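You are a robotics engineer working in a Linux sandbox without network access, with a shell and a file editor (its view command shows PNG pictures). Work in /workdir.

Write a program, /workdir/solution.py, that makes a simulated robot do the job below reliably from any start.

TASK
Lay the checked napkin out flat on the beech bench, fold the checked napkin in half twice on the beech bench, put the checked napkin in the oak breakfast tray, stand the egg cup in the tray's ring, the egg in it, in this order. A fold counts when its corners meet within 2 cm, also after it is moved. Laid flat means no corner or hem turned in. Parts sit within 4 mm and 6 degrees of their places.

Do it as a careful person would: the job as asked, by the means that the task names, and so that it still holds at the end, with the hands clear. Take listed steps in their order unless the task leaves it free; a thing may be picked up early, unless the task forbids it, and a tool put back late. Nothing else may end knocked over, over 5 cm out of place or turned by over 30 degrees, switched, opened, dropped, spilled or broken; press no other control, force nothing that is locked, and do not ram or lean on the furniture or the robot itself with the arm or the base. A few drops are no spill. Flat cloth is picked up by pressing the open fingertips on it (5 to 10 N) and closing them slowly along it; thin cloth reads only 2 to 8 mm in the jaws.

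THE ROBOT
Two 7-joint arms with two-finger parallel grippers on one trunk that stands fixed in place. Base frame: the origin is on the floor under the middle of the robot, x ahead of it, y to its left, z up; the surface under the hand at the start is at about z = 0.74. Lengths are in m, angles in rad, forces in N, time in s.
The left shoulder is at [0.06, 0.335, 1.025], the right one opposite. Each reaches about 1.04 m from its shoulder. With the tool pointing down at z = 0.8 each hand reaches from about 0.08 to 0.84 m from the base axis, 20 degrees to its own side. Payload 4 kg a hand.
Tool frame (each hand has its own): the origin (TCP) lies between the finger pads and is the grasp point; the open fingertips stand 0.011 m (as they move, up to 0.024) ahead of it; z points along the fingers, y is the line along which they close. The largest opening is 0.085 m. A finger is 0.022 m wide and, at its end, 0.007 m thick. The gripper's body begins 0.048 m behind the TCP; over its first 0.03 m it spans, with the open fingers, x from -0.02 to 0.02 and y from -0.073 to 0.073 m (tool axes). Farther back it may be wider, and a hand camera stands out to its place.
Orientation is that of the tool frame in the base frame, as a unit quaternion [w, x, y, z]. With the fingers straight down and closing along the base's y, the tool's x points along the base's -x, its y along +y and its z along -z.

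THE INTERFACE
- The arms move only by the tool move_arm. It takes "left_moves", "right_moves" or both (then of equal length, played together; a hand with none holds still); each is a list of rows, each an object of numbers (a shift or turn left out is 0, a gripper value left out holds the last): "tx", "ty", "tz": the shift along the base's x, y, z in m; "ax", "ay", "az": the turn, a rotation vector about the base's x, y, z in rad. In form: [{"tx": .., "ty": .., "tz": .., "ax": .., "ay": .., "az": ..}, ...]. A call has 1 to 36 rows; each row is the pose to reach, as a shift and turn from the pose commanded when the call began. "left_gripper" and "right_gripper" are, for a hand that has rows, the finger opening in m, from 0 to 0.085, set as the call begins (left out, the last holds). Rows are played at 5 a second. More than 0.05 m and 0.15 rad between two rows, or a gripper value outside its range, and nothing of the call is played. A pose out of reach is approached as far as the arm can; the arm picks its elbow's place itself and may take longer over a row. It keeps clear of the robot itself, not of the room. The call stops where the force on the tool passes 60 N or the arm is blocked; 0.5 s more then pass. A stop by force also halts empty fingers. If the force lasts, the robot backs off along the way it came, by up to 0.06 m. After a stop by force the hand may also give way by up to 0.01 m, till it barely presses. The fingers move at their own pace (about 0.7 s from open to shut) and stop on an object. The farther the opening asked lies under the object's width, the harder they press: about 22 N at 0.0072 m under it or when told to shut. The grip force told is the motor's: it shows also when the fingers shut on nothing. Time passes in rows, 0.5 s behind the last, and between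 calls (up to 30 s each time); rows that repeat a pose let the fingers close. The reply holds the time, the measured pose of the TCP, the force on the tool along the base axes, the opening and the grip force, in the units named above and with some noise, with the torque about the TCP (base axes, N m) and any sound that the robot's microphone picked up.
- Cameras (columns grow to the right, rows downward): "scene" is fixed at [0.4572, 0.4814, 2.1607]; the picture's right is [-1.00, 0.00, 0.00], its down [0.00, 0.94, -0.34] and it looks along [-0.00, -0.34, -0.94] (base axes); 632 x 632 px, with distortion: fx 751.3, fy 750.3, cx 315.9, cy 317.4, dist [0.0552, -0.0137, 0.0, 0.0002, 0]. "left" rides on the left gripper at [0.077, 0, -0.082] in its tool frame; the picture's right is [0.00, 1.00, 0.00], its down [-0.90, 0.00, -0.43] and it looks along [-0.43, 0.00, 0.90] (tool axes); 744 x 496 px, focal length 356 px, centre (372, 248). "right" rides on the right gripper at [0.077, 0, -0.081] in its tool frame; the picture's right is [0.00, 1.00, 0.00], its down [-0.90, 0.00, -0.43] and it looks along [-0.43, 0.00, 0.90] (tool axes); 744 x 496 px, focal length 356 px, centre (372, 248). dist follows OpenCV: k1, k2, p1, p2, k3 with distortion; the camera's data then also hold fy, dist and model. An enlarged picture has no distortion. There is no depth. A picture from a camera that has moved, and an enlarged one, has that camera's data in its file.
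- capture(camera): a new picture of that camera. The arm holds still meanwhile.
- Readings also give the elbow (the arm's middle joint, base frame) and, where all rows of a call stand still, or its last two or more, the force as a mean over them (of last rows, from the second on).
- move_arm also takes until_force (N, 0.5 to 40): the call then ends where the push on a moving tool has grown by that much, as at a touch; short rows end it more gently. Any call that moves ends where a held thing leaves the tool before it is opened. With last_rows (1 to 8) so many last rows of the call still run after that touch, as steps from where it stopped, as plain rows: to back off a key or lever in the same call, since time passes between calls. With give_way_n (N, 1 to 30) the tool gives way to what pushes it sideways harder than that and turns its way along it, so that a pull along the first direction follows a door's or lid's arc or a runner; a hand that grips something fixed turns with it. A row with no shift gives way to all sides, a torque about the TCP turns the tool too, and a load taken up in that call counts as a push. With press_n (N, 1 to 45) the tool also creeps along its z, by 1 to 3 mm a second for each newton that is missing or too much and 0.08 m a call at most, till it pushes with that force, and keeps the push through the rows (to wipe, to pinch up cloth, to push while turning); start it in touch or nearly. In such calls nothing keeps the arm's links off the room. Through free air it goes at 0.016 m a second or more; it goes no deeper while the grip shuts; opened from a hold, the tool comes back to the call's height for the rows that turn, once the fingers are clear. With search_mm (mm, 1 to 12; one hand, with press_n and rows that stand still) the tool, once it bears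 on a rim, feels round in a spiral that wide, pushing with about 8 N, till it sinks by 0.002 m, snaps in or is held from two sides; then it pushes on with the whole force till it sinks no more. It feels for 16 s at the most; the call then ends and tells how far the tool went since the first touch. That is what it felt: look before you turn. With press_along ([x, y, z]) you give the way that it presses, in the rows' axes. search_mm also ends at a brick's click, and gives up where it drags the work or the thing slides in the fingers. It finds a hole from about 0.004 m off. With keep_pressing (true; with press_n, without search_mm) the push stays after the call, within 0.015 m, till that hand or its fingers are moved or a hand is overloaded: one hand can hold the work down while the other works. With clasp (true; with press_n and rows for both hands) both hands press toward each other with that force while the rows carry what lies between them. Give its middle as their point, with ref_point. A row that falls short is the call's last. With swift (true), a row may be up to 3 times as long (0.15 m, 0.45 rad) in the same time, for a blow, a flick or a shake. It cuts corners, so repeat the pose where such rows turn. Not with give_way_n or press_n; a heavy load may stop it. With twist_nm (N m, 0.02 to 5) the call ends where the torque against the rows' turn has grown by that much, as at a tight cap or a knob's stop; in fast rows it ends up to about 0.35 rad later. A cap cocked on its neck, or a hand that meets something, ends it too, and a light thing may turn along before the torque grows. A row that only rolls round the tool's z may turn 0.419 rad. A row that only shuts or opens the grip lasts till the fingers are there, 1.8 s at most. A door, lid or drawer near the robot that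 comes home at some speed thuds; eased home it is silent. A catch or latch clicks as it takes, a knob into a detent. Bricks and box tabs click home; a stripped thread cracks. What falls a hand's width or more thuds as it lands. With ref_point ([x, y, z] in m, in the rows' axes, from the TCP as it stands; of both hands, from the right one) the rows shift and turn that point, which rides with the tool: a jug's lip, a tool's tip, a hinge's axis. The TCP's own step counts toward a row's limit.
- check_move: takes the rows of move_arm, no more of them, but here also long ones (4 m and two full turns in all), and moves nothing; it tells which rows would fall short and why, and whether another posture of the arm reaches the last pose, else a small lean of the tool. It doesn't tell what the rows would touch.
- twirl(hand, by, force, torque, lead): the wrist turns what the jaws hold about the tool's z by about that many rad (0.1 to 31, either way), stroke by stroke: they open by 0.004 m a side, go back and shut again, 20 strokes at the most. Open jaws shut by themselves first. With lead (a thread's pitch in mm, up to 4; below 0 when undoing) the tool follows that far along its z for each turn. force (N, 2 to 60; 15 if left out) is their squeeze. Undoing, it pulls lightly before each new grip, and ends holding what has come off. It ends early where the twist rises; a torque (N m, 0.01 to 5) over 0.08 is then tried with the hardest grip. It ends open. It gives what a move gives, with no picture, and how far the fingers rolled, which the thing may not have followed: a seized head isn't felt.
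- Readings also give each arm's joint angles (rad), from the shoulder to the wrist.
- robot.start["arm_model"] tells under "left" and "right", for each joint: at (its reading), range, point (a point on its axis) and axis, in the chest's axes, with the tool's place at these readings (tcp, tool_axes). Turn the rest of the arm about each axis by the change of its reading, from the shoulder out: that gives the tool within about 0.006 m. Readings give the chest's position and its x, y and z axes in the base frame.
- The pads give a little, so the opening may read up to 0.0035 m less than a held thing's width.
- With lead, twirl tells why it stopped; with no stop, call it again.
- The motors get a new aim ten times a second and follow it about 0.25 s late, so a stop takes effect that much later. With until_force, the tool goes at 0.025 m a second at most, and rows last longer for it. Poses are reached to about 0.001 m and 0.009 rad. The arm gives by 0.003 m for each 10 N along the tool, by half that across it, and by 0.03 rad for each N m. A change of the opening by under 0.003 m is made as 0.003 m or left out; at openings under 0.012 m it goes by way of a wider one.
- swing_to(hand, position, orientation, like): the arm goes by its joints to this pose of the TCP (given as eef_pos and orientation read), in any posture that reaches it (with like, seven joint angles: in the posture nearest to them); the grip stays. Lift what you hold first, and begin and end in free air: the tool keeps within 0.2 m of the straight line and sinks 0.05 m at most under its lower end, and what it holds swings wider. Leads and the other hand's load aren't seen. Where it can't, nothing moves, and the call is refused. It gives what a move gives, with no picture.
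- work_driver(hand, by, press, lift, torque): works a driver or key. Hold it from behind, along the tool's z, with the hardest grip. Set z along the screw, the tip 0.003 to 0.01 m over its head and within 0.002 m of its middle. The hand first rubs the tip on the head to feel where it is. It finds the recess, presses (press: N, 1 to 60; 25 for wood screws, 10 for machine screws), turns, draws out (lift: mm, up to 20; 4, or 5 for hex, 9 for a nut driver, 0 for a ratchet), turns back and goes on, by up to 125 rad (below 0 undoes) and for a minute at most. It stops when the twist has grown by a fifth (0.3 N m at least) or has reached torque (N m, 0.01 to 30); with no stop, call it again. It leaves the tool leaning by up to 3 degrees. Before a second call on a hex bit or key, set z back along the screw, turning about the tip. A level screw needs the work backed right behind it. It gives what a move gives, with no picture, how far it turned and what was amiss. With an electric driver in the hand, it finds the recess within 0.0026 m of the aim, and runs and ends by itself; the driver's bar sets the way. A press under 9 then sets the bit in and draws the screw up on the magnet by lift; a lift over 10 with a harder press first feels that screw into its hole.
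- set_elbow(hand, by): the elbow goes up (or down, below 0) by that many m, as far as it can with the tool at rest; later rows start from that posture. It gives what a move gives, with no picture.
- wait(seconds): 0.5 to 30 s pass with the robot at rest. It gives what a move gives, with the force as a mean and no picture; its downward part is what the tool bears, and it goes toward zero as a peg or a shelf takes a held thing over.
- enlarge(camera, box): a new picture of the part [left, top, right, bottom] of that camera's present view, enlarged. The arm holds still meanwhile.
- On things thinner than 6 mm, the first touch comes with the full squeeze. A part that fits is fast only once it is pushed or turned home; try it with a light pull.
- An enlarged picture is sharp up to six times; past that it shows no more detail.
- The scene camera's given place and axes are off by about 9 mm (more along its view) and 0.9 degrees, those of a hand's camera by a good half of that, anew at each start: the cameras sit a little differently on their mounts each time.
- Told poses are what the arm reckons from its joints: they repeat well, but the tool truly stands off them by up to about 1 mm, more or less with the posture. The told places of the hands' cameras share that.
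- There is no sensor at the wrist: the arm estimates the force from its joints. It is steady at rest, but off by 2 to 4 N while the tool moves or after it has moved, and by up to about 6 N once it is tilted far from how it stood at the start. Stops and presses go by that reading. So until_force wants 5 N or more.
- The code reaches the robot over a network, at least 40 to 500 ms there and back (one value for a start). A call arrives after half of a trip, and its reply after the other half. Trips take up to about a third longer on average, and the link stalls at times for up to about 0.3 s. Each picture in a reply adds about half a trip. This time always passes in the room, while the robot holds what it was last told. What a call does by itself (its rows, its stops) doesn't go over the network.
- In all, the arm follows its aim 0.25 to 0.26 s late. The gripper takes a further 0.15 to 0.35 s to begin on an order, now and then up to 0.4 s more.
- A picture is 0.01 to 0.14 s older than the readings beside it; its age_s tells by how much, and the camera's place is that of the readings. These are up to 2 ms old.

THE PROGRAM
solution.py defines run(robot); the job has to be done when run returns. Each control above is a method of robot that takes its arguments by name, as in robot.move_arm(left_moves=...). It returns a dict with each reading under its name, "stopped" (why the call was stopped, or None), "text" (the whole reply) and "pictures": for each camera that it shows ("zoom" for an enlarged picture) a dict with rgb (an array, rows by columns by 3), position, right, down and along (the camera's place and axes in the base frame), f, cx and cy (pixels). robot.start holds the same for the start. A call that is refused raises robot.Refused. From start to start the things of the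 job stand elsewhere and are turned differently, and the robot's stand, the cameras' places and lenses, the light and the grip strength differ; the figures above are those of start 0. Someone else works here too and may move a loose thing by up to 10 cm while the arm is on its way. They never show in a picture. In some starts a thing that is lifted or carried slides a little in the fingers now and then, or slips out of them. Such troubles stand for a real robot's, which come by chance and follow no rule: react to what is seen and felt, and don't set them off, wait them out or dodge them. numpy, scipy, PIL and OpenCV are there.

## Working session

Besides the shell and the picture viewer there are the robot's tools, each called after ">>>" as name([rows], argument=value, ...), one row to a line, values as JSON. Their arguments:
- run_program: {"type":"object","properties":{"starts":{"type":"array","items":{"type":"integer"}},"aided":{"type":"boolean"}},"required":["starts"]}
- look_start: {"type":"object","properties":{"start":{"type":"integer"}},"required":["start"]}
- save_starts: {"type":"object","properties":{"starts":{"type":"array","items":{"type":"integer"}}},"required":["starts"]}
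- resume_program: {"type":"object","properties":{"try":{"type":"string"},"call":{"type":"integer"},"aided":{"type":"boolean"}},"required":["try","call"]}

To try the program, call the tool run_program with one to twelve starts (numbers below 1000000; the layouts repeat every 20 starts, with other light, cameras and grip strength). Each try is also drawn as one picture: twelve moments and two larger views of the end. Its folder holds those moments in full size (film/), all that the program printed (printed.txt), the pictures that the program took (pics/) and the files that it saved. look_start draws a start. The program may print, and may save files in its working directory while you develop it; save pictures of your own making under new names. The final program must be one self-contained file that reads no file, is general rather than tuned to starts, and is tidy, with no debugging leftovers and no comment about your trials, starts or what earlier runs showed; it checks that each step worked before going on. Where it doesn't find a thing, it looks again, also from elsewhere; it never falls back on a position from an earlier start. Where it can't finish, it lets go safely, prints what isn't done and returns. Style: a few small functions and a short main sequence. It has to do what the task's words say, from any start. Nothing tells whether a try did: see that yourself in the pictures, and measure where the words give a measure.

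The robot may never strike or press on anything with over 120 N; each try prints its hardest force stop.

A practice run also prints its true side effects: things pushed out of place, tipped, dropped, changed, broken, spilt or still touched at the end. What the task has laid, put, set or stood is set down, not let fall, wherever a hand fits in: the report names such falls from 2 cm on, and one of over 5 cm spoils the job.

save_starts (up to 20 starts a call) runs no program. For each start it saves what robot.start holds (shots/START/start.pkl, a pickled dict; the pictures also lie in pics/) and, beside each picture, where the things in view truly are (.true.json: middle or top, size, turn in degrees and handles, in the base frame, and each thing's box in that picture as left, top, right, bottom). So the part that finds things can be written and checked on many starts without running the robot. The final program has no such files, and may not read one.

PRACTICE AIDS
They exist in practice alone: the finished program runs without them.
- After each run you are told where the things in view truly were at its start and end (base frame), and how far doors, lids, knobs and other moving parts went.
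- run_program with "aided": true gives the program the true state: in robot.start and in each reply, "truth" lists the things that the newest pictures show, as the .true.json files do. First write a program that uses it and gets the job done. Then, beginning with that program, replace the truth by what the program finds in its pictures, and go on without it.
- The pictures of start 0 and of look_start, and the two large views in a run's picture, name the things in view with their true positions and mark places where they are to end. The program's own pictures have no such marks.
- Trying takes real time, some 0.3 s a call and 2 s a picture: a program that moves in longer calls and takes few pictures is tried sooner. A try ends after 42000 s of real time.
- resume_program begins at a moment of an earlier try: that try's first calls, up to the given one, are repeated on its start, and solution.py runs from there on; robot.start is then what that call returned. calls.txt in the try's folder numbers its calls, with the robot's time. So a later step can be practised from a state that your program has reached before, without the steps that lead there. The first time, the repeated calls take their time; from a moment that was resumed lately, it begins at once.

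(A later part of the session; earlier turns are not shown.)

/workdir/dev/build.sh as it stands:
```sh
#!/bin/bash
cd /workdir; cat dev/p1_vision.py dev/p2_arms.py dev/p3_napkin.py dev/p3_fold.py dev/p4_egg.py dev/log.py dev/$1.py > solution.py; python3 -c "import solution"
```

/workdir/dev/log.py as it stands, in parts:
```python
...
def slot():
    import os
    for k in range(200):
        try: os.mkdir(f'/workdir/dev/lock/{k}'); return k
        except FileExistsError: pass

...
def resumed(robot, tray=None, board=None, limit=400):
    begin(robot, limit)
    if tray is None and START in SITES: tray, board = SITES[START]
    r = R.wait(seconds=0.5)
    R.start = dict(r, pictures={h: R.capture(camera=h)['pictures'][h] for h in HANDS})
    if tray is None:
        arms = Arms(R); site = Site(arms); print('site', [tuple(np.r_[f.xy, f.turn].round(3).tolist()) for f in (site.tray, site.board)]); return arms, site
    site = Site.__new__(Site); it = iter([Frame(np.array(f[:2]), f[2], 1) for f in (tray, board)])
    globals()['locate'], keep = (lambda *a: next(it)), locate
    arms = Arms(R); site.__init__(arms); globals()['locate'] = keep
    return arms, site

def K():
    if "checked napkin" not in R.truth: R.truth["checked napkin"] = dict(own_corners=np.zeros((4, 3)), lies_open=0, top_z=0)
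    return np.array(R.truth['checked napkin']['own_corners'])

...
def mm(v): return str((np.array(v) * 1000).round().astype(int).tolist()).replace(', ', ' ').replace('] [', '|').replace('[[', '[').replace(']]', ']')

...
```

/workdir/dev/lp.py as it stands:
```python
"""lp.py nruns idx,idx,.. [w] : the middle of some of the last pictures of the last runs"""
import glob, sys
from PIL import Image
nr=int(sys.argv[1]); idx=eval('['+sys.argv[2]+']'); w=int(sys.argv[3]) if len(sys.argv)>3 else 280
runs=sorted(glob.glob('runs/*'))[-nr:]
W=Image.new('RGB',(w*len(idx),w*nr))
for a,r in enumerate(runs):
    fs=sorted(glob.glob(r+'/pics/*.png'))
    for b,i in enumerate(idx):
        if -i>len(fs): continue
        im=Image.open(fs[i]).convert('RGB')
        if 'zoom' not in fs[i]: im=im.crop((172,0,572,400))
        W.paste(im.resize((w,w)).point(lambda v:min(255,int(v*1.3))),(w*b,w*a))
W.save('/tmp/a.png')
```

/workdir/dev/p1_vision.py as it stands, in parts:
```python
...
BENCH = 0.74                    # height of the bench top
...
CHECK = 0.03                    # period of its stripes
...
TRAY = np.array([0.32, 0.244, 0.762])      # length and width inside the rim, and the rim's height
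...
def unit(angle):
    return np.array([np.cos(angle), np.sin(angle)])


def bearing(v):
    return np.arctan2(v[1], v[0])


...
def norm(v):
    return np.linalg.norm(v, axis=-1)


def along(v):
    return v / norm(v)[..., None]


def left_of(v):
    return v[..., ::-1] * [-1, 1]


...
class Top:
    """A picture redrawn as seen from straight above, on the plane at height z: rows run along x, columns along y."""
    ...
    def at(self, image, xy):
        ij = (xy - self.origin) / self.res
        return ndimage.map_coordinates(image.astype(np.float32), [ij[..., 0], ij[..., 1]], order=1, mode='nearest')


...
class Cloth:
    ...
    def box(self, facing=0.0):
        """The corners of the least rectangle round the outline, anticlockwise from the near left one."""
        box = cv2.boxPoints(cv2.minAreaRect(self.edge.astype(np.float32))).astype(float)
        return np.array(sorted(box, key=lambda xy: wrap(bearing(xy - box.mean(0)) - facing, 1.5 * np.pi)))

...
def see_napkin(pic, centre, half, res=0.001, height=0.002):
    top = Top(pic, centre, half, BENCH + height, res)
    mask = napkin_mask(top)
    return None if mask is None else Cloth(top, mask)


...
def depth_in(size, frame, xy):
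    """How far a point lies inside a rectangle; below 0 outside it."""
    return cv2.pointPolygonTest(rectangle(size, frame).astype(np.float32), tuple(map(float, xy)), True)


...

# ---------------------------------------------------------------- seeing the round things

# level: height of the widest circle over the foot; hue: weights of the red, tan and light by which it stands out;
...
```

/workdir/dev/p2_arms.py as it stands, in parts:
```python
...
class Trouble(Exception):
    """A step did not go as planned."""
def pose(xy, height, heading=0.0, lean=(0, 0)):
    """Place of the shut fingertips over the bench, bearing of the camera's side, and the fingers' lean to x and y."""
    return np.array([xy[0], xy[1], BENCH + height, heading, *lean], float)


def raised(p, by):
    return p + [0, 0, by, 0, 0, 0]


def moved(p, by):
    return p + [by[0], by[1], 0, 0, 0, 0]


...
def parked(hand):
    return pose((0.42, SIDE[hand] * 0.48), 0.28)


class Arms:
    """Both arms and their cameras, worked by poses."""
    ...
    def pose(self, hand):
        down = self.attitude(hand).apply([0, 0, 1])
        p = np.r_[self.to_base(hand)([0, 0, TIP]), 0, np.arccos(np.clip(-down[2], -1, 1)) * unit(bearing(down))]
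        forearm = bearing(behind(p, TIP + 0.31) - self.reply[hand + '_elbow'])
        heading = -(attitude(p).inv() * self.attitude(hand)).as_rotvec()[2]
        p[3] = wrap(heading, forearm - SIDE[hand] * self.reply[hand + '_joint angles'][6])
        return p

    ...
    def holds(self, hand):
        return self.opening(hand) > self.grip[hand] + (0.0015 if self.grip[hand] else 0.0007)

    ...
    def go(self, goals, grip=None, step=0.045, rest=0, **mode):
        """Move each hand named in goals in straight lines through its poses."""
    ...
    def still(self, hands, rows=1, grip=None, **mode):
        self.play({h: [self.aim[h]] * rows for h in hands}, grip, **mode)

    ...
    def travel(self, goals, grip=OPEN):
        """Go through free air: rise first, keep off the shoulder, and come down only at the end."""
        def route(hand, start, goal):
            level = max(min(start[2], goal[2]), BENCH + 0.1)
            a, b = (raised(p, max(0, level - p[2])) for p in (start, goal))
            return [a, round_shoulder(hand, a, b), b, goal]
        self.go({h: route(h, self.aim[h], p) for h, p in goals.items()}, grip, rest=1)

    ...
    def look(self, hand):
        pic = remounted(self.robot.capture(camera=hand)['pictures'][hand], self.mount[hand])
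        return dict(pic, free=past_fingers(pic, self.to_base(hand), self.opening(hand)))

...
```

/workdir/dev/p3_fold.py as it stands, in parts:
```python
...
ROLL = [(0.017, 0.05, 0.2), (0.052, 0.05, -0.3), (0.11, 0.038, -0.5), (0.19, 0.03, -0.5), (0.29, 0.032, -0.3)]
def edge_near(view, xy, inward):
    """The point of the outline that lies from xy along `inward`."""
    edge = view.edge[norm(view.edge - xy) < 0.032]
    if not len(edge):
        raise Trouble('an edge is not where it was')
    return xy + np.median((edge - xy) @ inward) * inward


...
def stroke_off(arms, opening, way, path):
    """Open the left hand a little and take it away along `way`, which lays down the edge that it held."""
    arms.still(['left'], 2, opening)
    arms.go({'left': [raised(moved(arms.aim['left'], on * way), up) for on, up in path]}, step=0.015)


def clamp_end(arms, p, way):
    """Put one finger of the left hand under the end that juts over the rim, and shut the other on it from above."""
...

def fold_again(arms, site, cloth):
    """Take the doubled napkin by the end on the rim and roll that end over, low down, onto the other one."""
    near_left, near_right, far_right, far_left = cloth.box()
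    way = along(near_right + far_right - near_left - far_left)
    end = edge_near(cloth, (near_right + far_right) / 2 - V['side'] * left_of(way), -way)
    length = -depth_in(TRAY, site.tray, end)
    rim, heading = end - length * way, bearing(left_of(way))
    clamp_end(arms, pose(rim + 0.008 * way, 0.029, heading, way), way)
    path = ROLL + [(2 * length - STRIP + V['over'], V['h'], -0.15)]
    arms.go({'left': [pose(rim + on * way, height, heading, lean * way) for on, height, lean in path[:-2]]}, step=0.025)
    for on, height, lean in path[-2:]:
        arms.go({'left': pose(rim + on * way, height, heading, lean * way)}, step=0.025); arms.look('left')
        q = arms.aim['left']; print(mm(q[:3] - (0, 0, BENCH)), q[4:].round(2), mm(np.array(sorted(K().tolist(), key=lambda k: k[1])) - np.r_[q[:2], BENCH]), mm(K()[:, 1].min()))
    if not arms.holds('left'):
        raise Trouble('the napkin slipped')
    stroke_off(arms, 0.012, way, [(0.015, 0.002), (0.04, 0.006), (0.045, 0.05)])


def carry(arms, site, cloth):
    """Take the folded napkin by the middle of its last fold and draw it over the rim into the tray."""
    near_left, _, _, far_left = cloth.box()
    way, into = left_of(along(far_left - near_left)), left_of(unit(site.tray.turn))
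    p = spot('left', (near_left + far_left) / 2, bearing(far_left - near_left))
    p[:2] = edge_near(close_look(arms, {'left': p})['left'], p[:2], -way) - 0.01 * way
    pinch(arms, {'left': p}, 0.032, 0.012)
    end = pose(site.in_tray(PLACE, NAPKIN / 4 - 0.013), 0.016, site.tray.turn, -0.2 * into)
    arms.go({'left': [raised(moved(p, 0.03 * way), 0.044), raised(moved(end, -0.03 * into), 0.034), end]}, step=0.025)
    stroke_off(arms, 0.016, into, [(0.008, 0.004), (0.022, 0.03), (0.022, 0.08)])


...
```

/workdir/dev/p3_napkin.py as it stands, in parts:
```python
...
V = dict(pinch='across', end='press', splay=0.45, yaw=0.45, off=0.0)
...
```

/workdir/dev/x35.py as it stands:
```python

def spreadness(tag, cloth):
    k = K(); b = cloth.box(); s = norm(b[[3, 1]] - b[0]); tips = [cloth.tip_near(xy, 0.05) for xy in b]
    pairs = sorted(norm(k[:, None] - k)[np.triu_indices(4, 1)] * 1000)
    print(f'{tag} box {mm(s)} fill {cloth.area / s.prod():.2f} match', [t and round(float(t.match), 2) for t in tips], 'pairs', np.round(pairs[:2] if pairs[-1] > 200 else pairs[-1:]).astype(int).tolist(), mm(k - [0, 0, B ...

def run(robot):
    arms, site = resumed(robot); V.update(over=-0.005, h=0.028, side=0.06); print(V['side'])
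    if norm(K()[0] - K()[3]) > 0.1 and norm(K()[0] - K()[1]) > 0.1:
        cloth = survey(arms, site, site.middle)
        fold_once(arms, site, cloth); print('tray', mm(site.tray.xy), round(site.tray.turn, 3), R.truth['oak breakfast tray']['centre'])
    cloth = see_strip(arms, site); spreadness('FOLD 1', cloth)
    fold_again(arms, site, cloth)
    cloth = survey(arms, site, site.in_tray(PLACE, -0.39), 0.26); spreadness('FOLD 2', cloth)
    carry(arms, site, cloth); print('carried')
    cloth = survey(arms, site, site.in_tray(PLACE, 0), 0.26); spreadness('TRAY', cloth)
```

>>> resume_program(try="157_start100", call=137, aided=true)

```text
start 100: the program ran to its end; ended at 328 s after 25 calls; force stops 0; side effects: none; picture: runs/178_start100/film.png
truly, at the start (base frame, m): checked napkin middle [0.657, -0.38, 0.758], its own corners [[0.707, -0.352, 0.74], [0.75, -0.432, 0.742], [0.629, -0.442, 0.74], [0.566, -0.248, 0.741]], 27% lying open; beech bench top [0.685, 0.14, 0.74], turned -90.0 degrees; oak breakfast tray top [0.543, 0.32, 0.746], turned -90.0 degrees; egg cup middle [0.405, -0.386, 0.771], turned 0.0 degrees; boiled egg middle [0.405, -0.296, 0.777], turned 0.0 degrees; egg board middle [0.405, -0.341, 0.752], turned 0.0 degrees; oak breakfast tray middle [0.505, 0.32, 0.751], turned -90.0 degrees
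truly, at the end (base frame, m): checked napkin middle [0.534, 0.309, 0.752], its own corners [[0.447, 0.23, 0.749], [0.447, 0.242, 0.749], [0.445, 0.255, 0.75], [0.459, 0.197, 0.749]], 22% lying open; beech bench top [0.685, 0.14, 0.74], turned -90.0 degrees; oak breakfast tray top [0.543, 0.319, 0.746], turned -90.0 degrees; egg cup middle [0.405, -0.386, 0.771], turned 0.0 degrees; boiled egg middle [0.405, -0.296, 0.777], turned 0.0 degrees; oak breakfast tray middle [0.505, 0.319, 0.751], turned -90.0 degrees; egg board middle [0.405, -0.341, 0.752], turned 0.0 degrees
variant 0.055 0.07 9
[6] t=295 seen 0.25 [6] before [-2 0 3|0 0 4|4 2 6|-3 -1 1] max 9 top 13 [453 -151]
[15] shut [2 7 2|3 15 1|6 28 -1|2 7 2] [0.0043, 0.0703]
[16] up [-6 1 4|6 1 4|23 2 4|-22 -4 3] max 45 top 75 [458 -105]
[25] t=328 seen 0.23 [25] in tray [-1 2 9|11 3 9|24 5 10|-34 -11 9] max 60 top 44 [450 231]
```

>>> resume_program(try="157_start100", call=137, aided=true)

```text
start 100: the program ran to its end; ended at 329 s after 25 calls; force stops 0; side effects: none; picture: runs/179_start100/film.png
truly, at the start (base frame, m): checked napkin middle [0.657, -0.38, 0.758], its own corners [[0.707, -0.352, 0.74], [0.75, -0.432, 0.742], [0.629, -0.442, 0.74], [0.566, -0.248, 0.741]], 27% lying open; beech bench top [0.685, 0.14, 0.74], turned -90.0 degrees; oak breakfast tray top [0.543, 0.32, 0.746], turned -90.0 degrees; egg cup middle [0.405, -0.386, 0.771], turned 0.0 degrees; boiled egg middle [0.405, -0.296, 0.777], turned 0.0 degrees; egg board middle [0.405, -0.341, 0.752], turned 0.0 degrees; oak breakfast tray middle [0.505, 0.32, 0.751], turned -90.0 degrees
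truly, at the end (base frame, m): checked napkin middle [0.537, 0.31, 0.754], its own corners [[0.44, 0.245, 0.748], [0.441, 0.251, 0.749], [0.441, 0.253, 0.75], [0.444, 0.227, 0.747]], 19% lying open; beech bench top [0.685, 0.14, 0.74], turned -90.0 degrees; oak breakfast tray top [0.543, 0.319, 0.746], turned -90.0 degrees; egg cup middle [0.405, -0.386, 0.771], turned 0.0 degrees; boiled egg middle [0.405, -0.296, 0.777], turned 0.0 degrees; oak breakfast tray middle [0.505, 0.319, 0.751], turned -90.0 degrees; egg board middle [0.405, -0.341, 0.752], turned 0.0 degrees
variant 0.07 0.085 12
[6] t=295 seen 0.25 [6] before [-2 0 3|0 0 4|4 2 6|-3 -1 1] max 9 top 13 [453 -151]
[15] shut [7 19 2|12 24 1|15 26 0|7 18 2] [0.0084, 0.0852]
[16] up [-4 3 3|5 -1 3|10 0 4|-12 -2 2] max 22 top 77 [457 -87]
[25] t=329 seen 0.20 [25] in tray [1 2 8|7 2 9|9 2 10|-16 -6 7] max 26 top 43 [442 244]
```

>>> resume_program(try="157_start100", call=137, aided=true)

```text
start 100: the program ran to its end; ended at 327 s after 25 calls; force stops 0; side effects: none; picture: runs/180_start100/film.png
truly, at the start (base frame, m): checked napkin middle [0.657, -0.38, 0.758], its own corners [[0.707, -0.352, 0.74], [0.75, -0.432, 0.742], [0.629, -0.442, 0.74], [0.566, -0.248, 0.741]], 27% lying open; beech bench top [0.685, 0.14, 0.74], turned -90.0 degrees; oak breakfast tray top [0.543, 0.32, 0.746], turned -90.0 degrees; egg cup middle [0.405, -0.386, 0.771], turned 0.0 degrees; boiled egg middle [0.405, -0.296, 0.777], turned 0.0 degrees; egg board middle [0.405, -0.341, 0.752], turned 0.0 degrees; oak breakfast tray middle [0.505, 0.32, 0.751], turned -90.0 degrees
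truly, at the end (base frame, m): checked napkin middle [0.537, 0.269, 0.75], its own corners [[0.455, 0.146, 0.746], [0.45, 0.221, 0.754], [0.445, 0.229, 0.753], [0.454, 0.15, 0.741]], 30% lying open; beech bench top [0.685, 0.14, 0.74], turned -90.0 degrees; oak breakfast tray top [0.543, 0.319, 0.746], turned -90.0 degrees; egg cup middle [0.405, -0.386, 0.771], turned 0.0 degrees; boiled egg middle [0.405, -0.296, 0.777], turned 0.0 degrees; oak breakfast tray middle [0.505, 0.319, 0.751], turned -90.0 degrees; egg board middle [0.405, -0.341, 0.752], turned 0.0 degrees
variant 0.045 0.05 14
[6] t=295 seen 0.25 [6] before [-2 0 3|0 0 4|4 2 6|-3 -1 1] max 9 top 13 [453 -151]
[15] shut [0 5 1|2 11 0|0 19 -2|0 5 1] [0.0043, 0.0504]
[16] up [-22 -2 6|17 -1 3|28 5 4|-23 -2 3] max 51 top 59 [453 -126]
[25] t=327 seen 0.29 [25] in tray [-40 -5 6|34 2 14|42 7 13|-36 -4 1] max 84 top 26 [451 186]
```

```bash
cd /workdir; python3 dev/lp.py 3 -5,-4,-3,-2,-1 280
```

```text
(no output)
```

View /tmp/a.png

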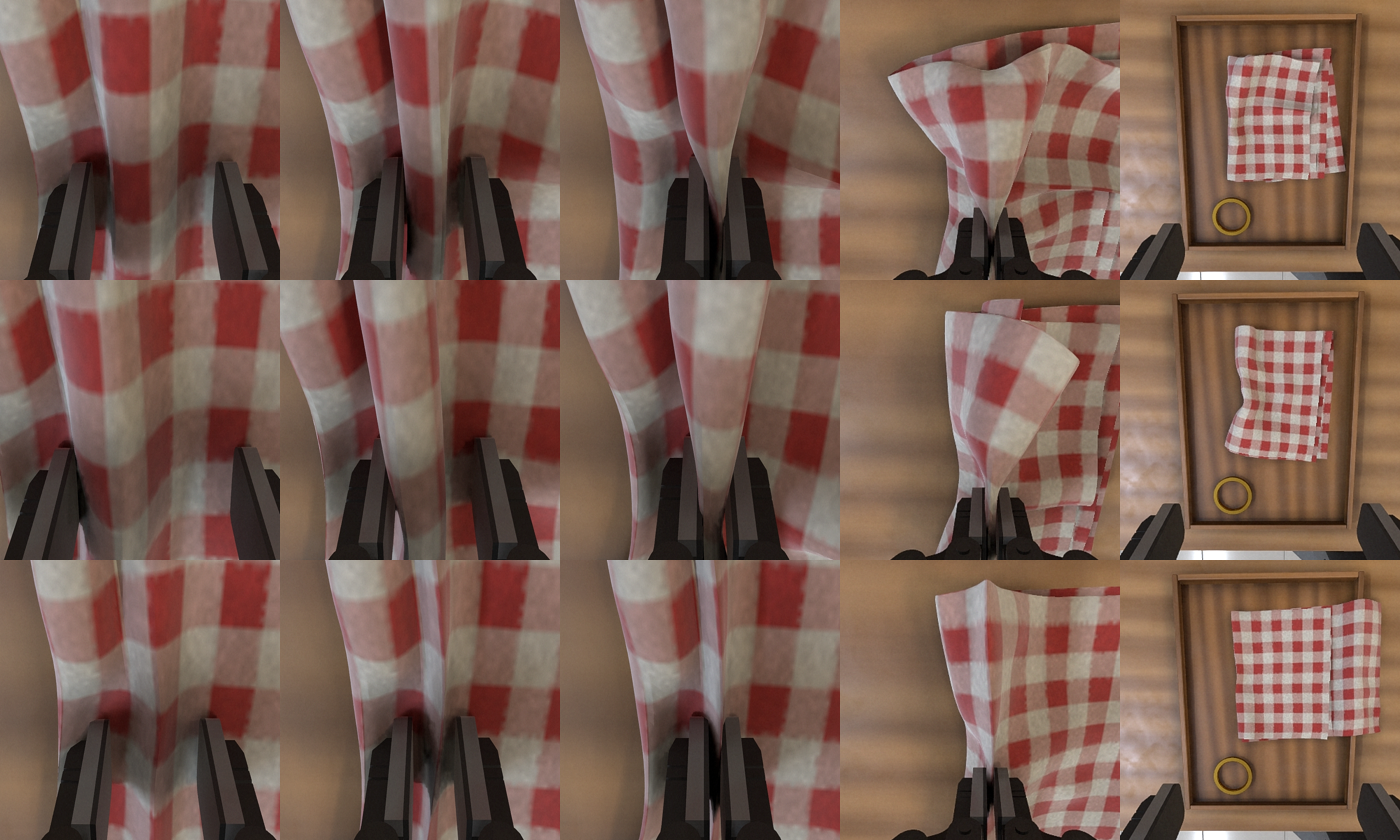

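```bash
cd /workdir; for r in 153_start89 154_start114 155_start89 156_start114 159_start89 160_start114 157_start100; do echo == $r; grep -h "^\[4\|^\[3[0-9][0-9] \|FOLD 2" runs/$r/printed.txt | sed 's/.*FOLD 2.*pairs/ F2/' | cut -c1-150; grep "clamp_end" runs/$r/log.txt | tail -2 | sed 's/.*}  l/l/; s/|.*//'; done
```

```text
== 153_start89
[466 -140 32] [-0.   0.3] [-55 -65 1|-55 -64 5|-55 -14 35|-53 -9 44] -205
[465 -206 28] [0.02 0.11] [-57 -9 34|-53 -6 39|-54 1 1|-54 2 5] -215
 F2 [21] [411 -204 1|407 -225 1|409 -224 2|411 -205 1]
l [0.4599, 0.1621, 0.7815] F[1.5, -1.0, 2.1] o0.04 g0.1 q7 0.45 
l [0.4614, 0.163, 0.7852] F[1.6, -1.0, 0.9] o0.0019 g39.5 q7 0.44 
== 154_start114
[397 -41 32] [-0.   0.3] [-51 -64 1|-52 -62 1|-50 -13 43|-48 -5 46] -105
[398 -105 28] [0.   0.15] [-50 -12 41|-49 -3 43|-51 0 2|-52 0 1] -117
 F2 [32] [346 -104 2|345 -136 1|348 -130 2|346 -105 1]
l [0.3961, 0.2617, 0.7817] F[1.5, 1.0, 0.0] o0.04 g0.0 q7 1.051 
l [0.3974, 0.2608, 0.785] F[1.9, 0.6, -0.9] o0.002 g27.7 q7 1.045 
== 155_start89
[441 -140 33] [-0.01  0.31] [-30 -65 1|-30 -64 5|-31 -7 42|-28 -1 46] -205
[442 -208 28] [-0.01  0.15] [-31 -6 38|-28 1 41|-31 3 1|-31 4 5] -214
 F2 [21] [411 -204 1|407 -225 1|410 -224 2|411 -205 1]
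l [0.4349, 0.1616, 0.7822] F[2.1, -1.5, 2.1] o0.04 g0.0 q7 0.307 
l [0.4358, 0.1624, 0.785] F[1.2, -2.0, 1.3] o0.0019 g40.4 q7 0.312 
== 156_start114
[373 -41 32] [-0.    0.31] [-27 -64 1|-27 -62 1|-28 -12 46|-27 -1 47] -105
[373 -106 26] [0.   0.14] [-29 -9 43|-26 0 1|-26 1 2|-28 1 41] -115
 F2 [33] [346 -104 2|341 -137 1|344 -131 2|346 -106 1]
l [0.3724, 0.2609, 0.7825] F[1.5, 0.8, -0.5] o0.04 g0.0 q7 1.216 
l [0.3734, 0.2616, 0.785] F[2.5, 0.0, -0.1] o0.002 g27.9 q7 1.206 
== 159_start89
[440 -140 32] [-0.01  0.3 ] [-29 -65 1|-29 -64 5|-30 -7 41|-26 -2 46] -205
[442 -191 28] [-0.    0.15] [-31 -14 1|-31 -13 5|-31 -7 38|-27 0 42] -205
 F2 [6] [411 -205 2|408 -210 2|410 -208 4|411 -205 1]
l [0.4345, 0.1617, 0.7822] F[1.8, -1.0, 2.6] o0.04 g0.0 q7 0.316 
l [0.4358, 0.1615, 0.7853] F[1.7, -1.3, 1.6] o0.0019 g39.6 q7 0.319 
== 160_start114
[374 -41 32] [0.01 0.3 ] [-28 -64 1|-28 -62 1|-28 -13 47|-27 0 48] -105
[373 -91 27] [-0.    0.15] [-26 -15 1|-26 -14 2|-28 -11 44|-27 2 43] -106
 F2 [20] [346 -104 2|342 -124 1|344 -118 4|346 -105 1]
l [0.3729, 0.2612, 0.7825] F[1.8, 0.4, 0.0] o0.04 g0.0 q7 1.211 
l [0.3731, 0.2615, 0.7852] F[2.0, 0.0, -0.8] o0.002 g27.9 q7 1.208 
== 157_start100
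[485 -91 32] [-0.   0.3] [-31 -63 3|-31 -62 6|-29 -7 42|-28 -2 47] -154
[485 -133 29] [-0.    0.15] [-31 -21 3|-31 -20 7|-28 -5 40|-28 1 44] -154
 F2 [9] [453 -153 3|453 -151 4|451 -147 6|454 -154 1]
l [0.4794, 0.2101, 0.7823] F[0.4, 0.7, -0.4] o0.0396 g0.0 q7 0.641 
l [0.4802, 0.2105, 0.7847] F[0.7, -0.1, -0.9] o0.0019 g32.0 q7 0.644 
```

```bash
cd /workdir; python3 - <<'EOF'
import re
s=open('dev/p1_vision.py').read()
s=s.replace('''# ---------------------------------------------------------------- seeing the round things
''','''def jut_past(pic, xy, across):
    """How far the napkin's stripes reach from xy on the rim, going `across`."""
    top = Top(pic, xy, 0.07, TRAY[2] + 0.002, 0.0005)
    offsets, s = np.arange(-0.005, 0.04, 0.0005), np.linspace(-CHECK, CHECK, 60, endpoint=False)
    lines = top.at(top.red, xy + offsets[:, None, None] * across + s[:, None] * left_of(across))
    return offsets[np.argmax(abs(lines @ np.exp(2j * np.pi * s / CHECK)) / len(s) < 0.035)]


# ---------------------------------------------------------------- seeing the round things
''')
open('dev/p1_vision.py','w').write(s)
s=open('dev/p3_fold.py').read()
a=s.index('def fold_again'); b=s.index('def carry')
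s=s[:a]+'''def fold_again(arms, site, cloth):
    """Take the doubled napkin by the end on the rim and roll that end over, low down, onto the other one."""
    near_left, near_right, far_right, far_left = cloth.box()
    way = along(near_right + far_right - near_left - far_left)
    end = near_right + 0.035 * left_of(way)
    rim, heading = end + depth_in(TRAY, site.tray, end) * way, bearing(left_of(way))
    arms.travel({'left': pose(rim - (0.05, 0), 0.08), 'right': pose(end - (0.03, 0), 0.11)})
    jut, end = jut_past(arms.look('left'), rim, -way), lying_edge(arms, end, -way)
    print('jut', mm(jut), 'rim', mm(rim), 'end', mm(end))
    if not 0.007 < jut < 0.026:
        raise Trouble('the end of the napkin does not jut over the rim')
    clamp_end(arms, pose(rim + min(0.009, 0.021 - jut) * way, 0.029, heading, way), way)
    path = ROLL + [(norm(end - rim) - V['short'], 0.028, -0.15)]
    arms.go({'left': [pose(rim + on * way, height, heading, lean * way) for on, height, lean in path]}, step=0.025); arms.look('left')
    q = arms.aim['left']; print(mm(q[:3] - (0, 0, BENCH)), q[4:].round(2), mm(np.array(sorted(K().tolist(), key=lambda k: k[1])) - np.r_[q[:2], BENCH]), mm(K()[:, 1].min()))
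    if not arms.holds('left'):
        raise Trouble('the napkin slipped')
    stroke_off(arms, 0.012, way, [(0.015, 0.002), (0.04, 0.006), (0.045, 0.05)])
    arms.travel({'left': parked('left')})
    arms.travel({'right': pose(end - (0.03, 0), 0.11)})
    print('overshoot', mm((lying_edge(arms, end, -way) - end) @ way))


'''+s[b:]
s=s.replace('''def fold_again''','''def lying_edge(arms, xy, inward):
    view = see_napkin(arms.look('right'), xy, 0.13)
    if view is None:
        raise Trouble('the napkin is not where it was')
    return edge_near(view, xy, inward)


def fold_again''')
open('dev/p3_fold.py','w').write(s)
s=open('dev/x35.py').read()
s=s.replace("V.update(over=-0.005, h=0.028, side=0.06); print(V['side'])","V.update(short=0.007)")
open('dev/x35.py','w').write(s)
EOF
dev/build.sh x35; grep -n "capture" runs/157_start100/calls.txt | sed -n '/^1[012]/p'; grep -n "capture" runs/158_start80/calls.txt | sed -n '/^1[012]/p'
```

```text
100:100 224.2 s capture
102:102 225.3 s capture
103:103 225.4 s capture
105:105 227.4 s capture
107:107 231.2 s capture
109:109 233.8 s capture
111:111 237.4 s capture
112:112 237.6 s capture
125:125 267.4 s capture
100:100 229.6 s capture
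102:102 231.8 s capture
104:104 235.8 s capture
106:106 238.5 s capture
108:108 242.4 s capture
109:109 242.6 s capture
122:122 272.1 s capture
128:128 285.9 s capture
```

>>> resume_program(try="151_start89", call=106, aided=true)

```text
start 89: the program ran to its end; ended at 322 s after 34 calls; force stops 0; side effects: none; picture: runs/181_start89/film.png
truly, at the start (base frame, m): checked napkin middle [0.645, -0.366, 0.758], its own corners [[0.687, -0.331, 0.741], [0.738, -0.406, 0.743], [0.624, -0.445, 0.74], [0.543, -0.239, 0.741]], 31% lying open; beech bench top [0.635, 0.09, 0.74], turned -90.0 degrees; oak breakfast tray top [0.493, 0.27, 0.746], turned -90.0 degrees; egg cup middle [0.345, -0.441, 0.771], turned 4.0 degrees; boiled egg middle [0.344, -0.361, 0.777], turned -2.0 degrees; egg board middle [0.343, -0.406, 0.752], turned -2.0 degrees; oak breakfast tray middle [0.455, 0.27, 0.751], turned -90.0 degrees
truly, at the end (base frame, m): checked napkin middle [0.491, 0.272, 0.748], its own corners [[0.409, 0.178, 0.748], [0.403, 0.176, 0.749], [0.404, 0.178, 0.75], [0.409, 0.177, 0.747]], 26% lying open; beech bench top [0.635, 0.09, 0.74], turned -90.0 degrees; oak breakfast tray top [0.493, 0.27, 0.746], turned -90.0 degrees; egg cup middle [0.345, -0.441, 0.771], turned 4.0 degrees; boiled egg middle [0.344, -0.361, 0.777], turned -2.0 degrees; oak breakfast tray middle [0.455, 0.27, 0.751], turned -90.0 degrees; egg board middle [0.343, -0.406, 0.752], turned -2.0 degrees
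FOLD 1 box [191 304] fill 0.98 match [None, 0.92, 0.56, None] pairs [4, 6] [411 -204 5|403 165 25|407 164 21|411 -205 1]
jut 15 rim [435 150] end [441 -203]
[441 -197 28] [-0.    0.15] [-30 -8 1|-30 -7 5|-31 -6 38|-28 1 41] -205
overshoot 12
[20] t=294 seen 0.26 FOLD 2 box [198 195] fill 0.95 match [0.09, 0.5, 0.49, 0.14] pairs [11] [411 -205 2|407 -215 1|410 -213 3|411 -205 1]
carried
[34] t=321 seen 0.27 TRAY box [198 203] fill 0.94 match [0.37, 0.77, 0.18, 0.14] pairs [6] [409 178 8|403 176 9|404 178 10|409 177 7]
```

>>> resume_program(try="152_start114", call=86, aided=true)

```text
start 114: the program ran to its end; ended at 259 s after 34 calls; force stops 0; side effects: none; picture: runs/182_start114/film.png
truly, at the start (base frame, m): checked napkin middle [0.579, -0.349, 0.758], its own corners [[0.608, -0.276, 0.745], [0.68, -0.346, 0.743], [0.608, -0.473, 0.741], [0.411, -0.302, 0.741]], 30% lying open; beech bench top [0.585, 0.19, 0.74], turned -90.0 degrees; oak breakfast tray top [0.443, 0.37, 0.746], turned -90.0 degrees; egg cup middle [0.299, -0.333, 0.771], turned -8.0 degrees; boiled egg middle [0.312, -0.244, 0.777], turned -8.0 degrees; egg board middle [0.305, -0.288, 0.752], turned -8.0 degrees; oak breakfast tray middle [0.405, 0.37, 0.751], turned -90.0 degrees
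truly, at the end (base frame, m): checked napkin middle [0.439, 0.371, 0.748], its own corners [[0.354, 0.28, 0.748], [0.35, 0.275, 0.747], [0.35, 0.279, 0.749], [0.354, 0.279, 0.747]], 25% lying open; beech bench top [0.585, 0.19, 0.74], turned -90.0 degrees; oak breakfast tray top [0.443, 0.37, 0.746], turned -90.0 degrees; egg cup middle [0.299, -0.333, 0.771], turned -8.0 degrees; boiled egg middle [0.312, -0.244, 0.777], turned -8.0 degrees; oak breakfast tray middle [0.405, 0.37, 0.751], turned -90.0 degrees; egg board middle [0.305, -0.288, 0.752], turned -8.0 degrees
FOLD 1 box [189 305] fill 0.98 match [None, 0.93, 0.69, None] pairs [2, 7] [345 -103 1|344 268 26|347 264 21|346 -105 1]
jut 18 rim [373 249] end [374 -105]
[374 -97 28] [0.   0.14] [-30 -10 43|-27 -9 1|-27 -8 2|-28 1 42] -107
overshoot 25
[20] t=232 seen 0.27 FOLD 2 box [195 199] fill 0.96 match [0.37, 0.56, 0.46, 0.54] pairs [25] [347 -105 2|341 -129 1|344 -123 3|347 -106 1]
carried
[34] t=258 seen 0.27 TRAY box [197 206] fill 0.93 match [0.3, 0.36, 0.05, 0.1] pairs [6] [354 280 8|350 275 7|350 279 9|354 279 7]
```

>>> resume_program(try="065_start100", call=100, aided=true)

```text
start 100: the program ran to its end; ended at 322 s after 54 calls; force stops 0; side effects: none; picture: runs/183_start100/film.png
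truly, at the start (base frame, m): checked napkin middle [0.657, -0.38, 0.758], its own corners [[0.707, -0.352, 0.74], [0.75, -0.432, 0.742], [0.629, -0.442, 0.74], [0.566, -0.248, 0.741]], 27% lying open; beech bench top [0.685, 0.14, 0.74], turned -90.0 degrees; oak breakfast tray top [0.543, 0.32, 0.746], turned -90.0 degrees; egg cup middle [0.405, -0.386, 0.771], turned 0.0 degrees; boiled egg middle [0.405, -0.296, 0.777], turned 0.0 degrees; egg board middle [0.405, -0.341, 0.752], turned 0.0 degrees; oak breakfast tray middle [0.505, 0.32, 0.751], turned -90.0 degrees
truly, at the end (base frame, m): checked napkin middle [0.54, 0.322, 0.748], its own corners [[0.456, 0.23, 0.747], [0.453, 0.226, 0.748], [0.451, 0.231, 0.75], [0.458, 0.228, 0.747]], 26% lying open; beech bench top [0.685, 0.14, 0.74], turned -90.0 degrees; oak breakfast tray top [0.543, 0.318, 0.746], turned -90.0 degrees; egg cup middle [0.405, -0.386, 0.771], turned 0.0 degrees; boiled egg middle [0.405, -0.296, 0.777], turned 0.0 degrees; oak breakfast tray middle [0.505, 0.318, 0.751], turned -90.0 degrees; egg board middle [0.405, -0.341, 0.752], turned 0.0 degrees
[5] t=227 seen 0.99 m0.83 [368 378 375 374] h0.79 | 1.0 [377 370 375 374] 0.745 tray [502 321] 0.014 [0.505, 0.32, 0.751]
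FOLD 1 box [190 300] fill 0.98 match [None, 0.93, 0.59, None] pairs [2, 4] [454 -153 7|449 209 26|449 210 24|454 -153 3]
jut 11 rim [479 199] end [486 -154]
[484 -146 27] [-0.01  0.16] [-30 -7 7|-28 -7 40|-30 -7 3|-26 5 45] -153
overshoot 13
[40] t=297 seen 0.26 FOLD 2 box [196 195] fill 0.96 match [0.06, 0.95, 0.03, 0.13] pairs [12] [453 -153 2|452 -165 1|451 -162 4|454 -153 1]
carried
[54] t=322 seen 0.27 TRAY box [197 204] fill 0.93 match [0.07, 0.84, 0.4, 0.16] pairs [8] [456 230 7|453 226 8|451 231 10|458 228 7]
```

>>> resume_program(try="065_start80", call=97, aided=true)

```text
start 80: the program ran to its end; ended at 325 s after 54 calls; force stops 0; side effects: none; picture: runs/184_start80/film.png
truly, at the start (base frame, m): checked napkin middle [0.657, -0.38, 0.758], its own corners [[0.707, -0.352, 0.74], [0.75, -0.432, 0.742], [0.629, -0.442, 0.74], [0.566, -0.248, 0.741]], 27% lying open; beech bench top [0.685, 0.14, 0.74], turned -90.0 degrees; oak breakfast tray top [0.543, 0.32, 0.746], turned -90.0 degrees; egg cup middle [0.405, -0.386, 0.771], turned 0.0 degrees; boiled egg middle [0.405, -0.296, 0.777], turned 0.0 degrees; egg board middle [0.405, -0.341, 0.752], turned 0.0 degrees; oak breakfast tray middle [0.505, 0.32, 0.751], turned -90.0 degrees
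truly, at the end (base frame, m): checked napkin middle [0.539, 0.322, 0.749], its own corners [[0.452, 0.227, 0.753], [0.447, 0.236, 0.747], [0.452, 0.235, 0.747], [0.452, 0.233, 0.755]], 26% lying open; beech bench top [0.685, 0.14, 0.74], turned -90.0 degrees; oak breakfast tray top [0.543, 0.32, 0.746], turned -90.0 degrees; egg cup middle [0.405, -0.386, 0.771], turned 0.0 degrees; boiled egg middle [0.405, -0.296, 0.777], turned 0.0 degrees; oak breakfast tray middle [0.505, 0.32, 0.751], turned -90.0 degrees; egg board middle [0.405, -0.341, 0.752], turned 0.0 degrees
[5] t=232 seen 0.99 m0.63 [372 364 370 373] h0.79 | 0.98 [374 365 364 370] 0.753 tray [506 321] 0.007 [0.505, 0.32, 0.751]
FOLD 1 box [189 300] fill 0.98 match [None, 0.81, 0.59, None] pairs [5, 9] [456 216 17|455 -145 1|460 -153 1|455 212 14]
jut 18 rim [485 199] end [490 -153]
[490 -147 28] [0.   0.16] [-29 -9 40|-30 -6 1|-35 0 1|-30 2 41] -156
overshoot 13
[40] t=299 seen 0.26 FOLD 2 box [196 195] fill 0.95 match [0.06, 0.87, 0.67, 0.18] pairs [18] [457 -167 5|454 -150 1|459 -153 1|457 -162 10]
carried
[54] t=324 seen 0.27 TRAY box [203 212] fill 0.89 match [0.06, 0.48, 0.61, 0.12] pairs [12] [452 227 13|447 236 7|452 235 7|452 233 15]
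```

```bash
cd /workdir; grep -h "fold_again>look" runs/182_start114/log.txt runs/181_start89/log.txt runs/184_start80/log.txt runs/183_start100/log.txt | cut -c1-50; for r in 181_start89 182_start114 183_start100 184_start80; do wc -l < runs/$r/calls.txt; tail -1 runs/$r/calls.txt; done
cat > dev/x40.py <<'EOF'

def run(robot):
    n = slot(); arms, site = resumed(robot); way = unit(-np.pi / 2); v = n // 2
    arms.grip['left'] = 0.0; y0 = arms.aim['left'][1]
    def tr(tag):
        arms.look('left'); q = arms.aim['left']; k = K(); print(tag, mm(q[1:3] - (y0, BENCH)), mm(k[:, 1:] - (y0, BENCH)), mm(R.truth['checked napkin']['centre'][1] - y0))
    tr('held'); p = arms.aim['left']
    if v == 0:
        arms.still(['left'], 2, 0.012); tr('open')
        for on, up in [(0.008, 0.001), (0.015, 0.002), (0.025, 0.003), (0.04, 0.006), (0.045, 0.05)]:
            arms.go({'left': raised(moved(p, on * way), up)}, step=0.015); tr('go')
    else:
        arms.go({'left': [moved(p, 0.008 * way), moved(p, 0.016 * way)]}, 0.04, rest=2); tr('open')
        for on, up in [(0.026, 0.01), (0.036, 0.03), (0.04, 0.06)]:
            arms.go({'left': raised(moved(p, on * way), up)}, step=0.015); tr('go')
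EOF
dev/build.sh x40; rm -rf dev/lock; mkdir dev/lock
```

```text
[7] fold_again>look t=203.4 real=10 {'camera': 'le
[13] fold_again>look t=216.8 real=58 {'camera': 'l
[7] fold_again>look t=263.7 real=9 {'camera': 'lef
[13] fold_again>look t=277.6 real=53 {'camera': 'l
[27] fold_again>look t=271.4 real=78 {'camera': 'l
[33] fold_again>look t=284.3 real=117 {'camera': '
[27] fold_again>look t=270.3 real=110 {'camera': '
[33] fold_again>look t=282.7 real=153 {'camera': '
140
140 321.7 s capture
120
120 258.5 s capture
154
154 322.2 s capture
151
151 324.5 s capture
```

```bash
cd /workdir; ls dev/lock; tail -18 solution.py | head -4
```

```text
def tell(tag, arms, K0):
    print(f'[{R.n}]', tag, mm(K() - K0), [arms.opening(h) for h in HANDS])
```

>>> resume_program(try="181_start89", call=119, aided=true)

```text
start 89: the program ran to its end; ended at 291 s after 16 calls; force stops 0; side effects: none; picture: runs/185_start89/film.png
truly, at the start (base frame, m): checked napkin middle [0.645, -0.366, 0.758], its own corners [[0.687, -0.331, 0.741], [0.738, -0.406, 0.743], [0.624, -0.445, 0.74], [0.543, -0.239, 0.741]], 31% lying open; beech bench top [0.635, 0.09, 0.74], turned -90.0 degrees; oak breakfast tray top [0.493, 0.27, 0.746], turned -90.0 degrees; egg cup middle [0.345, -0.441, 0.771], turned 4.0 degrees; boiled egg middle [0.344, -0.361, 0.777], turned -2.0 degrees; egg board middle [0.343, -0.406, 0.752], turned -2.0 degrees; oak breakfast tray middle [0.455, 0.27, 0.751], turned -90.0 degrees
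truly, at the end (base frame, m): checked napkin middle [0.498, -0.118, 0.743], its own corners [[0.411, -0.205, 0.742], [0.407, -0.215, 0.741], [0.41, -0.213, 0.743], [0.411, -0.205, 0.741]], 25% lying open; beech bench top [0.635, 0.09, 0.74], turned -90.0 degrees; oak breakfast tray top [0.493, 0.27, 0.746], turned -90.0 degrees; egg cup middle [0.345, -0.441, 0.771], turned 4.0 degrees; boiled egg middle [0.344, -0.361, 0.777], turned -2.0 degrees; egg board middle [0.343, -0.406, 0.752], turned -2.0 degrees
held [0 28] [-8 5|-7 38|0 41|-9 1] 78
open [0 28] [-9 2|-19 1|-17 3|-9 1] 78
go [-8 29] [-9 2|-19 1|-17 3|-9 1] 78
go [-15 32] [-9 2|-19 1|-17 3|-9 1] 78
go [-26 31] [-9 2|-19 1|-17 3|-9 1] 78
go [-40 35] [-9 2|-19 1|-17 3|-9 1] 78
go [-44 77] [-9 2|-19 1|-17 3|-9 1] 78
```

>>> resume_program(try="182_start114", call=99, aided=true)

```text
start 114: the program ran to its end; ended at 233 s after 17 calls; force stops 0; side effects: none; picture: runs/186_start114/film.png
truly, at the start (base frame, m): checked napkin middle [0.579, -0.349, 0.758], its own corners [[0.608, -0.276, 0.745], [0.68, -0.346, 0.743], [0.608, -0.473, 0.741], [0.411, -0.302, 0.741]], 30% lying open; beech bench top [0.585, 0.19, 0.74], turned -90.0 degrees; oak breakfast tray top [0.443, 0.37, 0.746], turned -90.0 degrees; egg cup middle [0.299, -0.333, 0.771], turned -8.0 degrees; boiled egg middle [0.312, -0.244, 0.777], turned -8.0 degrees; egg board middle [0.305, -0.288, 0.752], turned -8.0 degrees; oak breakfast tray middle [0.405, 0.37, 0.751], turned -90.0 degrees
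truly, at the end (base frame, m): checked napkin middle [0.436, 0.456, 0.757], its own corners [[0.368, 0.338, 0.749], [0.321, 0.466, 0.763], [0.326, 0.467, 0.762], [0.367, 0.338, 0.747]], 30% lying open; beech bench top [0.585, 0.19, 0.74], turned -90.0 degrees; oak breakfast tray top [0.443, 0.37, 0.746], turned -90.0 degrees; egg cup middle [0.299, -0.333, 0.771], turned -8.0 degrees; boiled egg middle [0.312, -0.244, 0.777], turned -8.0 degrees; oak breakfast tray middle [0.405, 0.37, 0.751], turned -90.0 degrees; egg board middle [0.305, -0.288, 0.752], turned -8.0 degrees
held [0 280] [-143 9|-8 296|4 292|-143 7] -35
open [0 279] [-142 9|-14 23|-13 22|-142 7] -24
go [-8 282] [-142 9|-14 23|-13 22|-142 7] -24
go [-15 281] [-142 9|-14 23|-13 22|-142 7] -24
go [-25 283] [-142 9|-14 23|-13 22|-142 7] -24
go [-40 286] [-142 9|-14 23|-13 22|-142 7] -24
go [-45 330] [-142 9|-14 23|-13 22|-142 7] -24
```

>>> resume_program(try="181_start89", call=119, aided=true)

```text
start 89: the program ran to its end; ended at 288 s after 12 calls; force stops 0; side effects: none; picture: runs/187_start89/film.png
truly, at the start (base frame, m): checked napkin middle [0.645, -0.366, 0.758], its own corners [[0.687, -0.331, 0.741], [0.738, -0.406, 0.743], [0.624, -0.445, 0.74], [0.543, -0.239, 0.741]], 31% lying open; beech bench top [0.635, 0.09, 0.74], turned -90.0 degrees; oak breakfast tray top [0.493, 0.27, 0.746], turned -90.0 degrees; egg cup middle [0.345, -0.441, 0.771], turned 4.0 degrees; boiled egg middle [0.344, -0.361, 0.777], turned -2.0 degrees; egg board middle [0.343, -0.406, 0.752], turned -2.0 degrees; oak breakfast tray middle [0.455, 0.27, 0.751], turned -90.0 degrees
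truly, at the end (base frame, m): checked napkin middle [0.498, -0.121, 0.743], its own corners [[0.411, -0.205, 0.742], [0.407, -0.22, 0.741], [0.41, -0.219, 0.742], [0.411, -0.205, 0.741]], 26% lying open; beech bench top [0.635, 0.09, 0.74], turned -90.0 degrees; oak breakfast tray top [0.493, 0.27, 0.746], turned -90.0 degrees; egg cup middle [0.345, -0.441, 0.771], turned 4.0 degrees; boiled egg middle [0.344, -0.361, 0.777], turned -2.0 degrees; egg board middle [0.343, -0.406, 0.752], turned -2.0 degrees
held [0 28] [-8 5|-7 38|0 41|-9 1] 78
open [-17 28] [-9 2|-24 1|-23 2|-9 1] 75
go [-26 39] [-9 2|-24 1|-23 2|-9 1] 75
go [-36 57] [-9 2|-24 1|-23 2|-9 1] 75
go [-40 89] [-9 2|-24 1|-23 2|-9 1] 75
```

>>> resume_program(try="182_start114", call=99, aided=true)

```text
start 114: the program ran to its end; ended at 230 s after 13 calls; force stops 0; side effects: none; picture: runs/188_start114/film.png
truly, at the start (base frame, m): checked napkin middle [0.579, -0.349, 0.758], its own corners [[0.608, -0.276, 0.745], [0.68, -0.346, 0.743], [0.608, -0.473, 0.741], [0.411, -0.302, 0.741]], 30% lying open; beech bench top [0.585, 0.19, 0.74], turned -90.0 degrees; oak breakfast tray top [0.443, 0.37, 0.746], turned -90.0 degrees; egg cup middle [0.299, -0.333, 0.771], turned -8.0 degrees; boiled egg middle [0.312, -0.244, 0.777], turned -8.0 degrees; egg board middle [0.305, -0.288, 0.752], turned -8.0 degrees; oak breakfast tray middle [0.405, 0.37, 0.751], turned -90.0 degrees
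truly, at the end (base frame, m): checked napkin middle [0.44, 0.451, 0.758], its own corners [[0.371, 0.332, 0.748], [0.338, 0.446, 0.747], [0.345, 0.453, 0.747], [0.37, 0.332, 0.747]], 29% lying open; beech bench top [0.585, 0.19, 0.74], turned -90.0 degrees; oak breakfast tray top [0.443, 0.37, 0.746], turned -90.0 degrees; egg cup middle [0.299, -0.333, 0.771], turned -8.0 degrees; boiled egg middle [0.312, -0.244, 0.777], turned -8.0 degrees; oak breakfast tray middle [0.405, 0.37, 0.751], turned -90.0 degrees; egg board middle [0.305, -0.288, 0.752], turned -8.0 degrees
held [0 280] [-150 9|-9 296|3 293|-150 7] -36
open [-15 281] [-148 8|-34 7|-27 7|-148 7] -29
go [-27 289] [-148 8|-34 7|-27 7|-148 7] -29
go [-36 311] [-148 8|-34 7|-27 7|-148 7] -29
go [-40 340] [-148 8|-34 7|-27 7|-148 7] -29
```

```bash
cd /workdir; python3 - <<'EOF'
s=open('dev/log.py').read()
s=s.replace("    r = R.wait(seconds=0.5)\n","    r = R.wait(seconds=0.5)\n    if r['left_opening'] < 0.03 or r['right_opening'] < 0.03: Arms.swing = lambda *a: None\n")
open('dev/log.py','w').write(s)
EOF
sed -i 's/v = n \/\/ 2/v = 0/' dev/x40.py; dev/build.sh x40
```

```text
(no output)
```

>>> resume_program(try="182_start114", call=99, aided=true)

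```text
start 114: the program ran to its end; ended at 227 s after 16 calls; force stops 0; side effects: none; picture: runs/189_start114/film.png
truly, at the start (base frame, m): checked napkin middle [0.579, -0.349, 0.758], its own corners [[0.608, -0.276, 0.745], [0.68, -0.346, 0.743], [0.608, -0.473, 0.741], [0.411, -0.302, 0.741]], 30% lying open; beech bench top [0.585, 0.19, 0.74], turned -90.0 degrees; oak breakfast tray top [0.443, 0.37, 0.746], turned -90.0 degrees; egg cup middle [0.299, -0.333, 0.771], turned -8.0 degrees; boiled egg middle [0.312, -0.244, 0.777], turned -8.0 degrees; egg board middle [0.305, -0.288, 0.752], turned -8.0 degrees; oak breakfast tray middle [0.405, 0.37, 0.751], turned -90.0 degrees
truly, at the end (base frame, m): checked napkin middle [0.433, -0.026, 0.743], its own corners [[0.347, -0.105, 0.742], [0.341, -0.129, 0.741], [0.344, -0.123, 0.743], [0.347, -0.106, 0.741]], 28% lying open; beech bench top [0.585, 0.19, 0.74], turned -90.0 degrees; oak breakfast tray top [0.443, 0.37, 0.746], turned -90.0 degrees; egg cup middle [0.299, -0.333, 0.771], turned -8.0 degrees; boiled egg middle [0.312, -0.244, 0.777], turned -8.0 degrees; egg board middle [0.305, -0.288, 0.752], turned -8.0 degrees
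held [0 28] [-8 2|-10 42|2 41|-9 1] 72
open [0 28] [-8 2|-12 39|-8 37|-9 1] 72
go [-8 29] [-8 2|-19 34|-15 32|-9 1] 71
go [-15 30] [-8 2|-32 1|-26 3|-9 1] 71
go [-25 31] [-8 2|-32 1|-26 3|-9 1] 71
go [-41 34] [-8 2|-32 1|-26 3|-9 1] 71
go [-45 78] [-8 2|-32 1|-26 3|-9 1] 71
```

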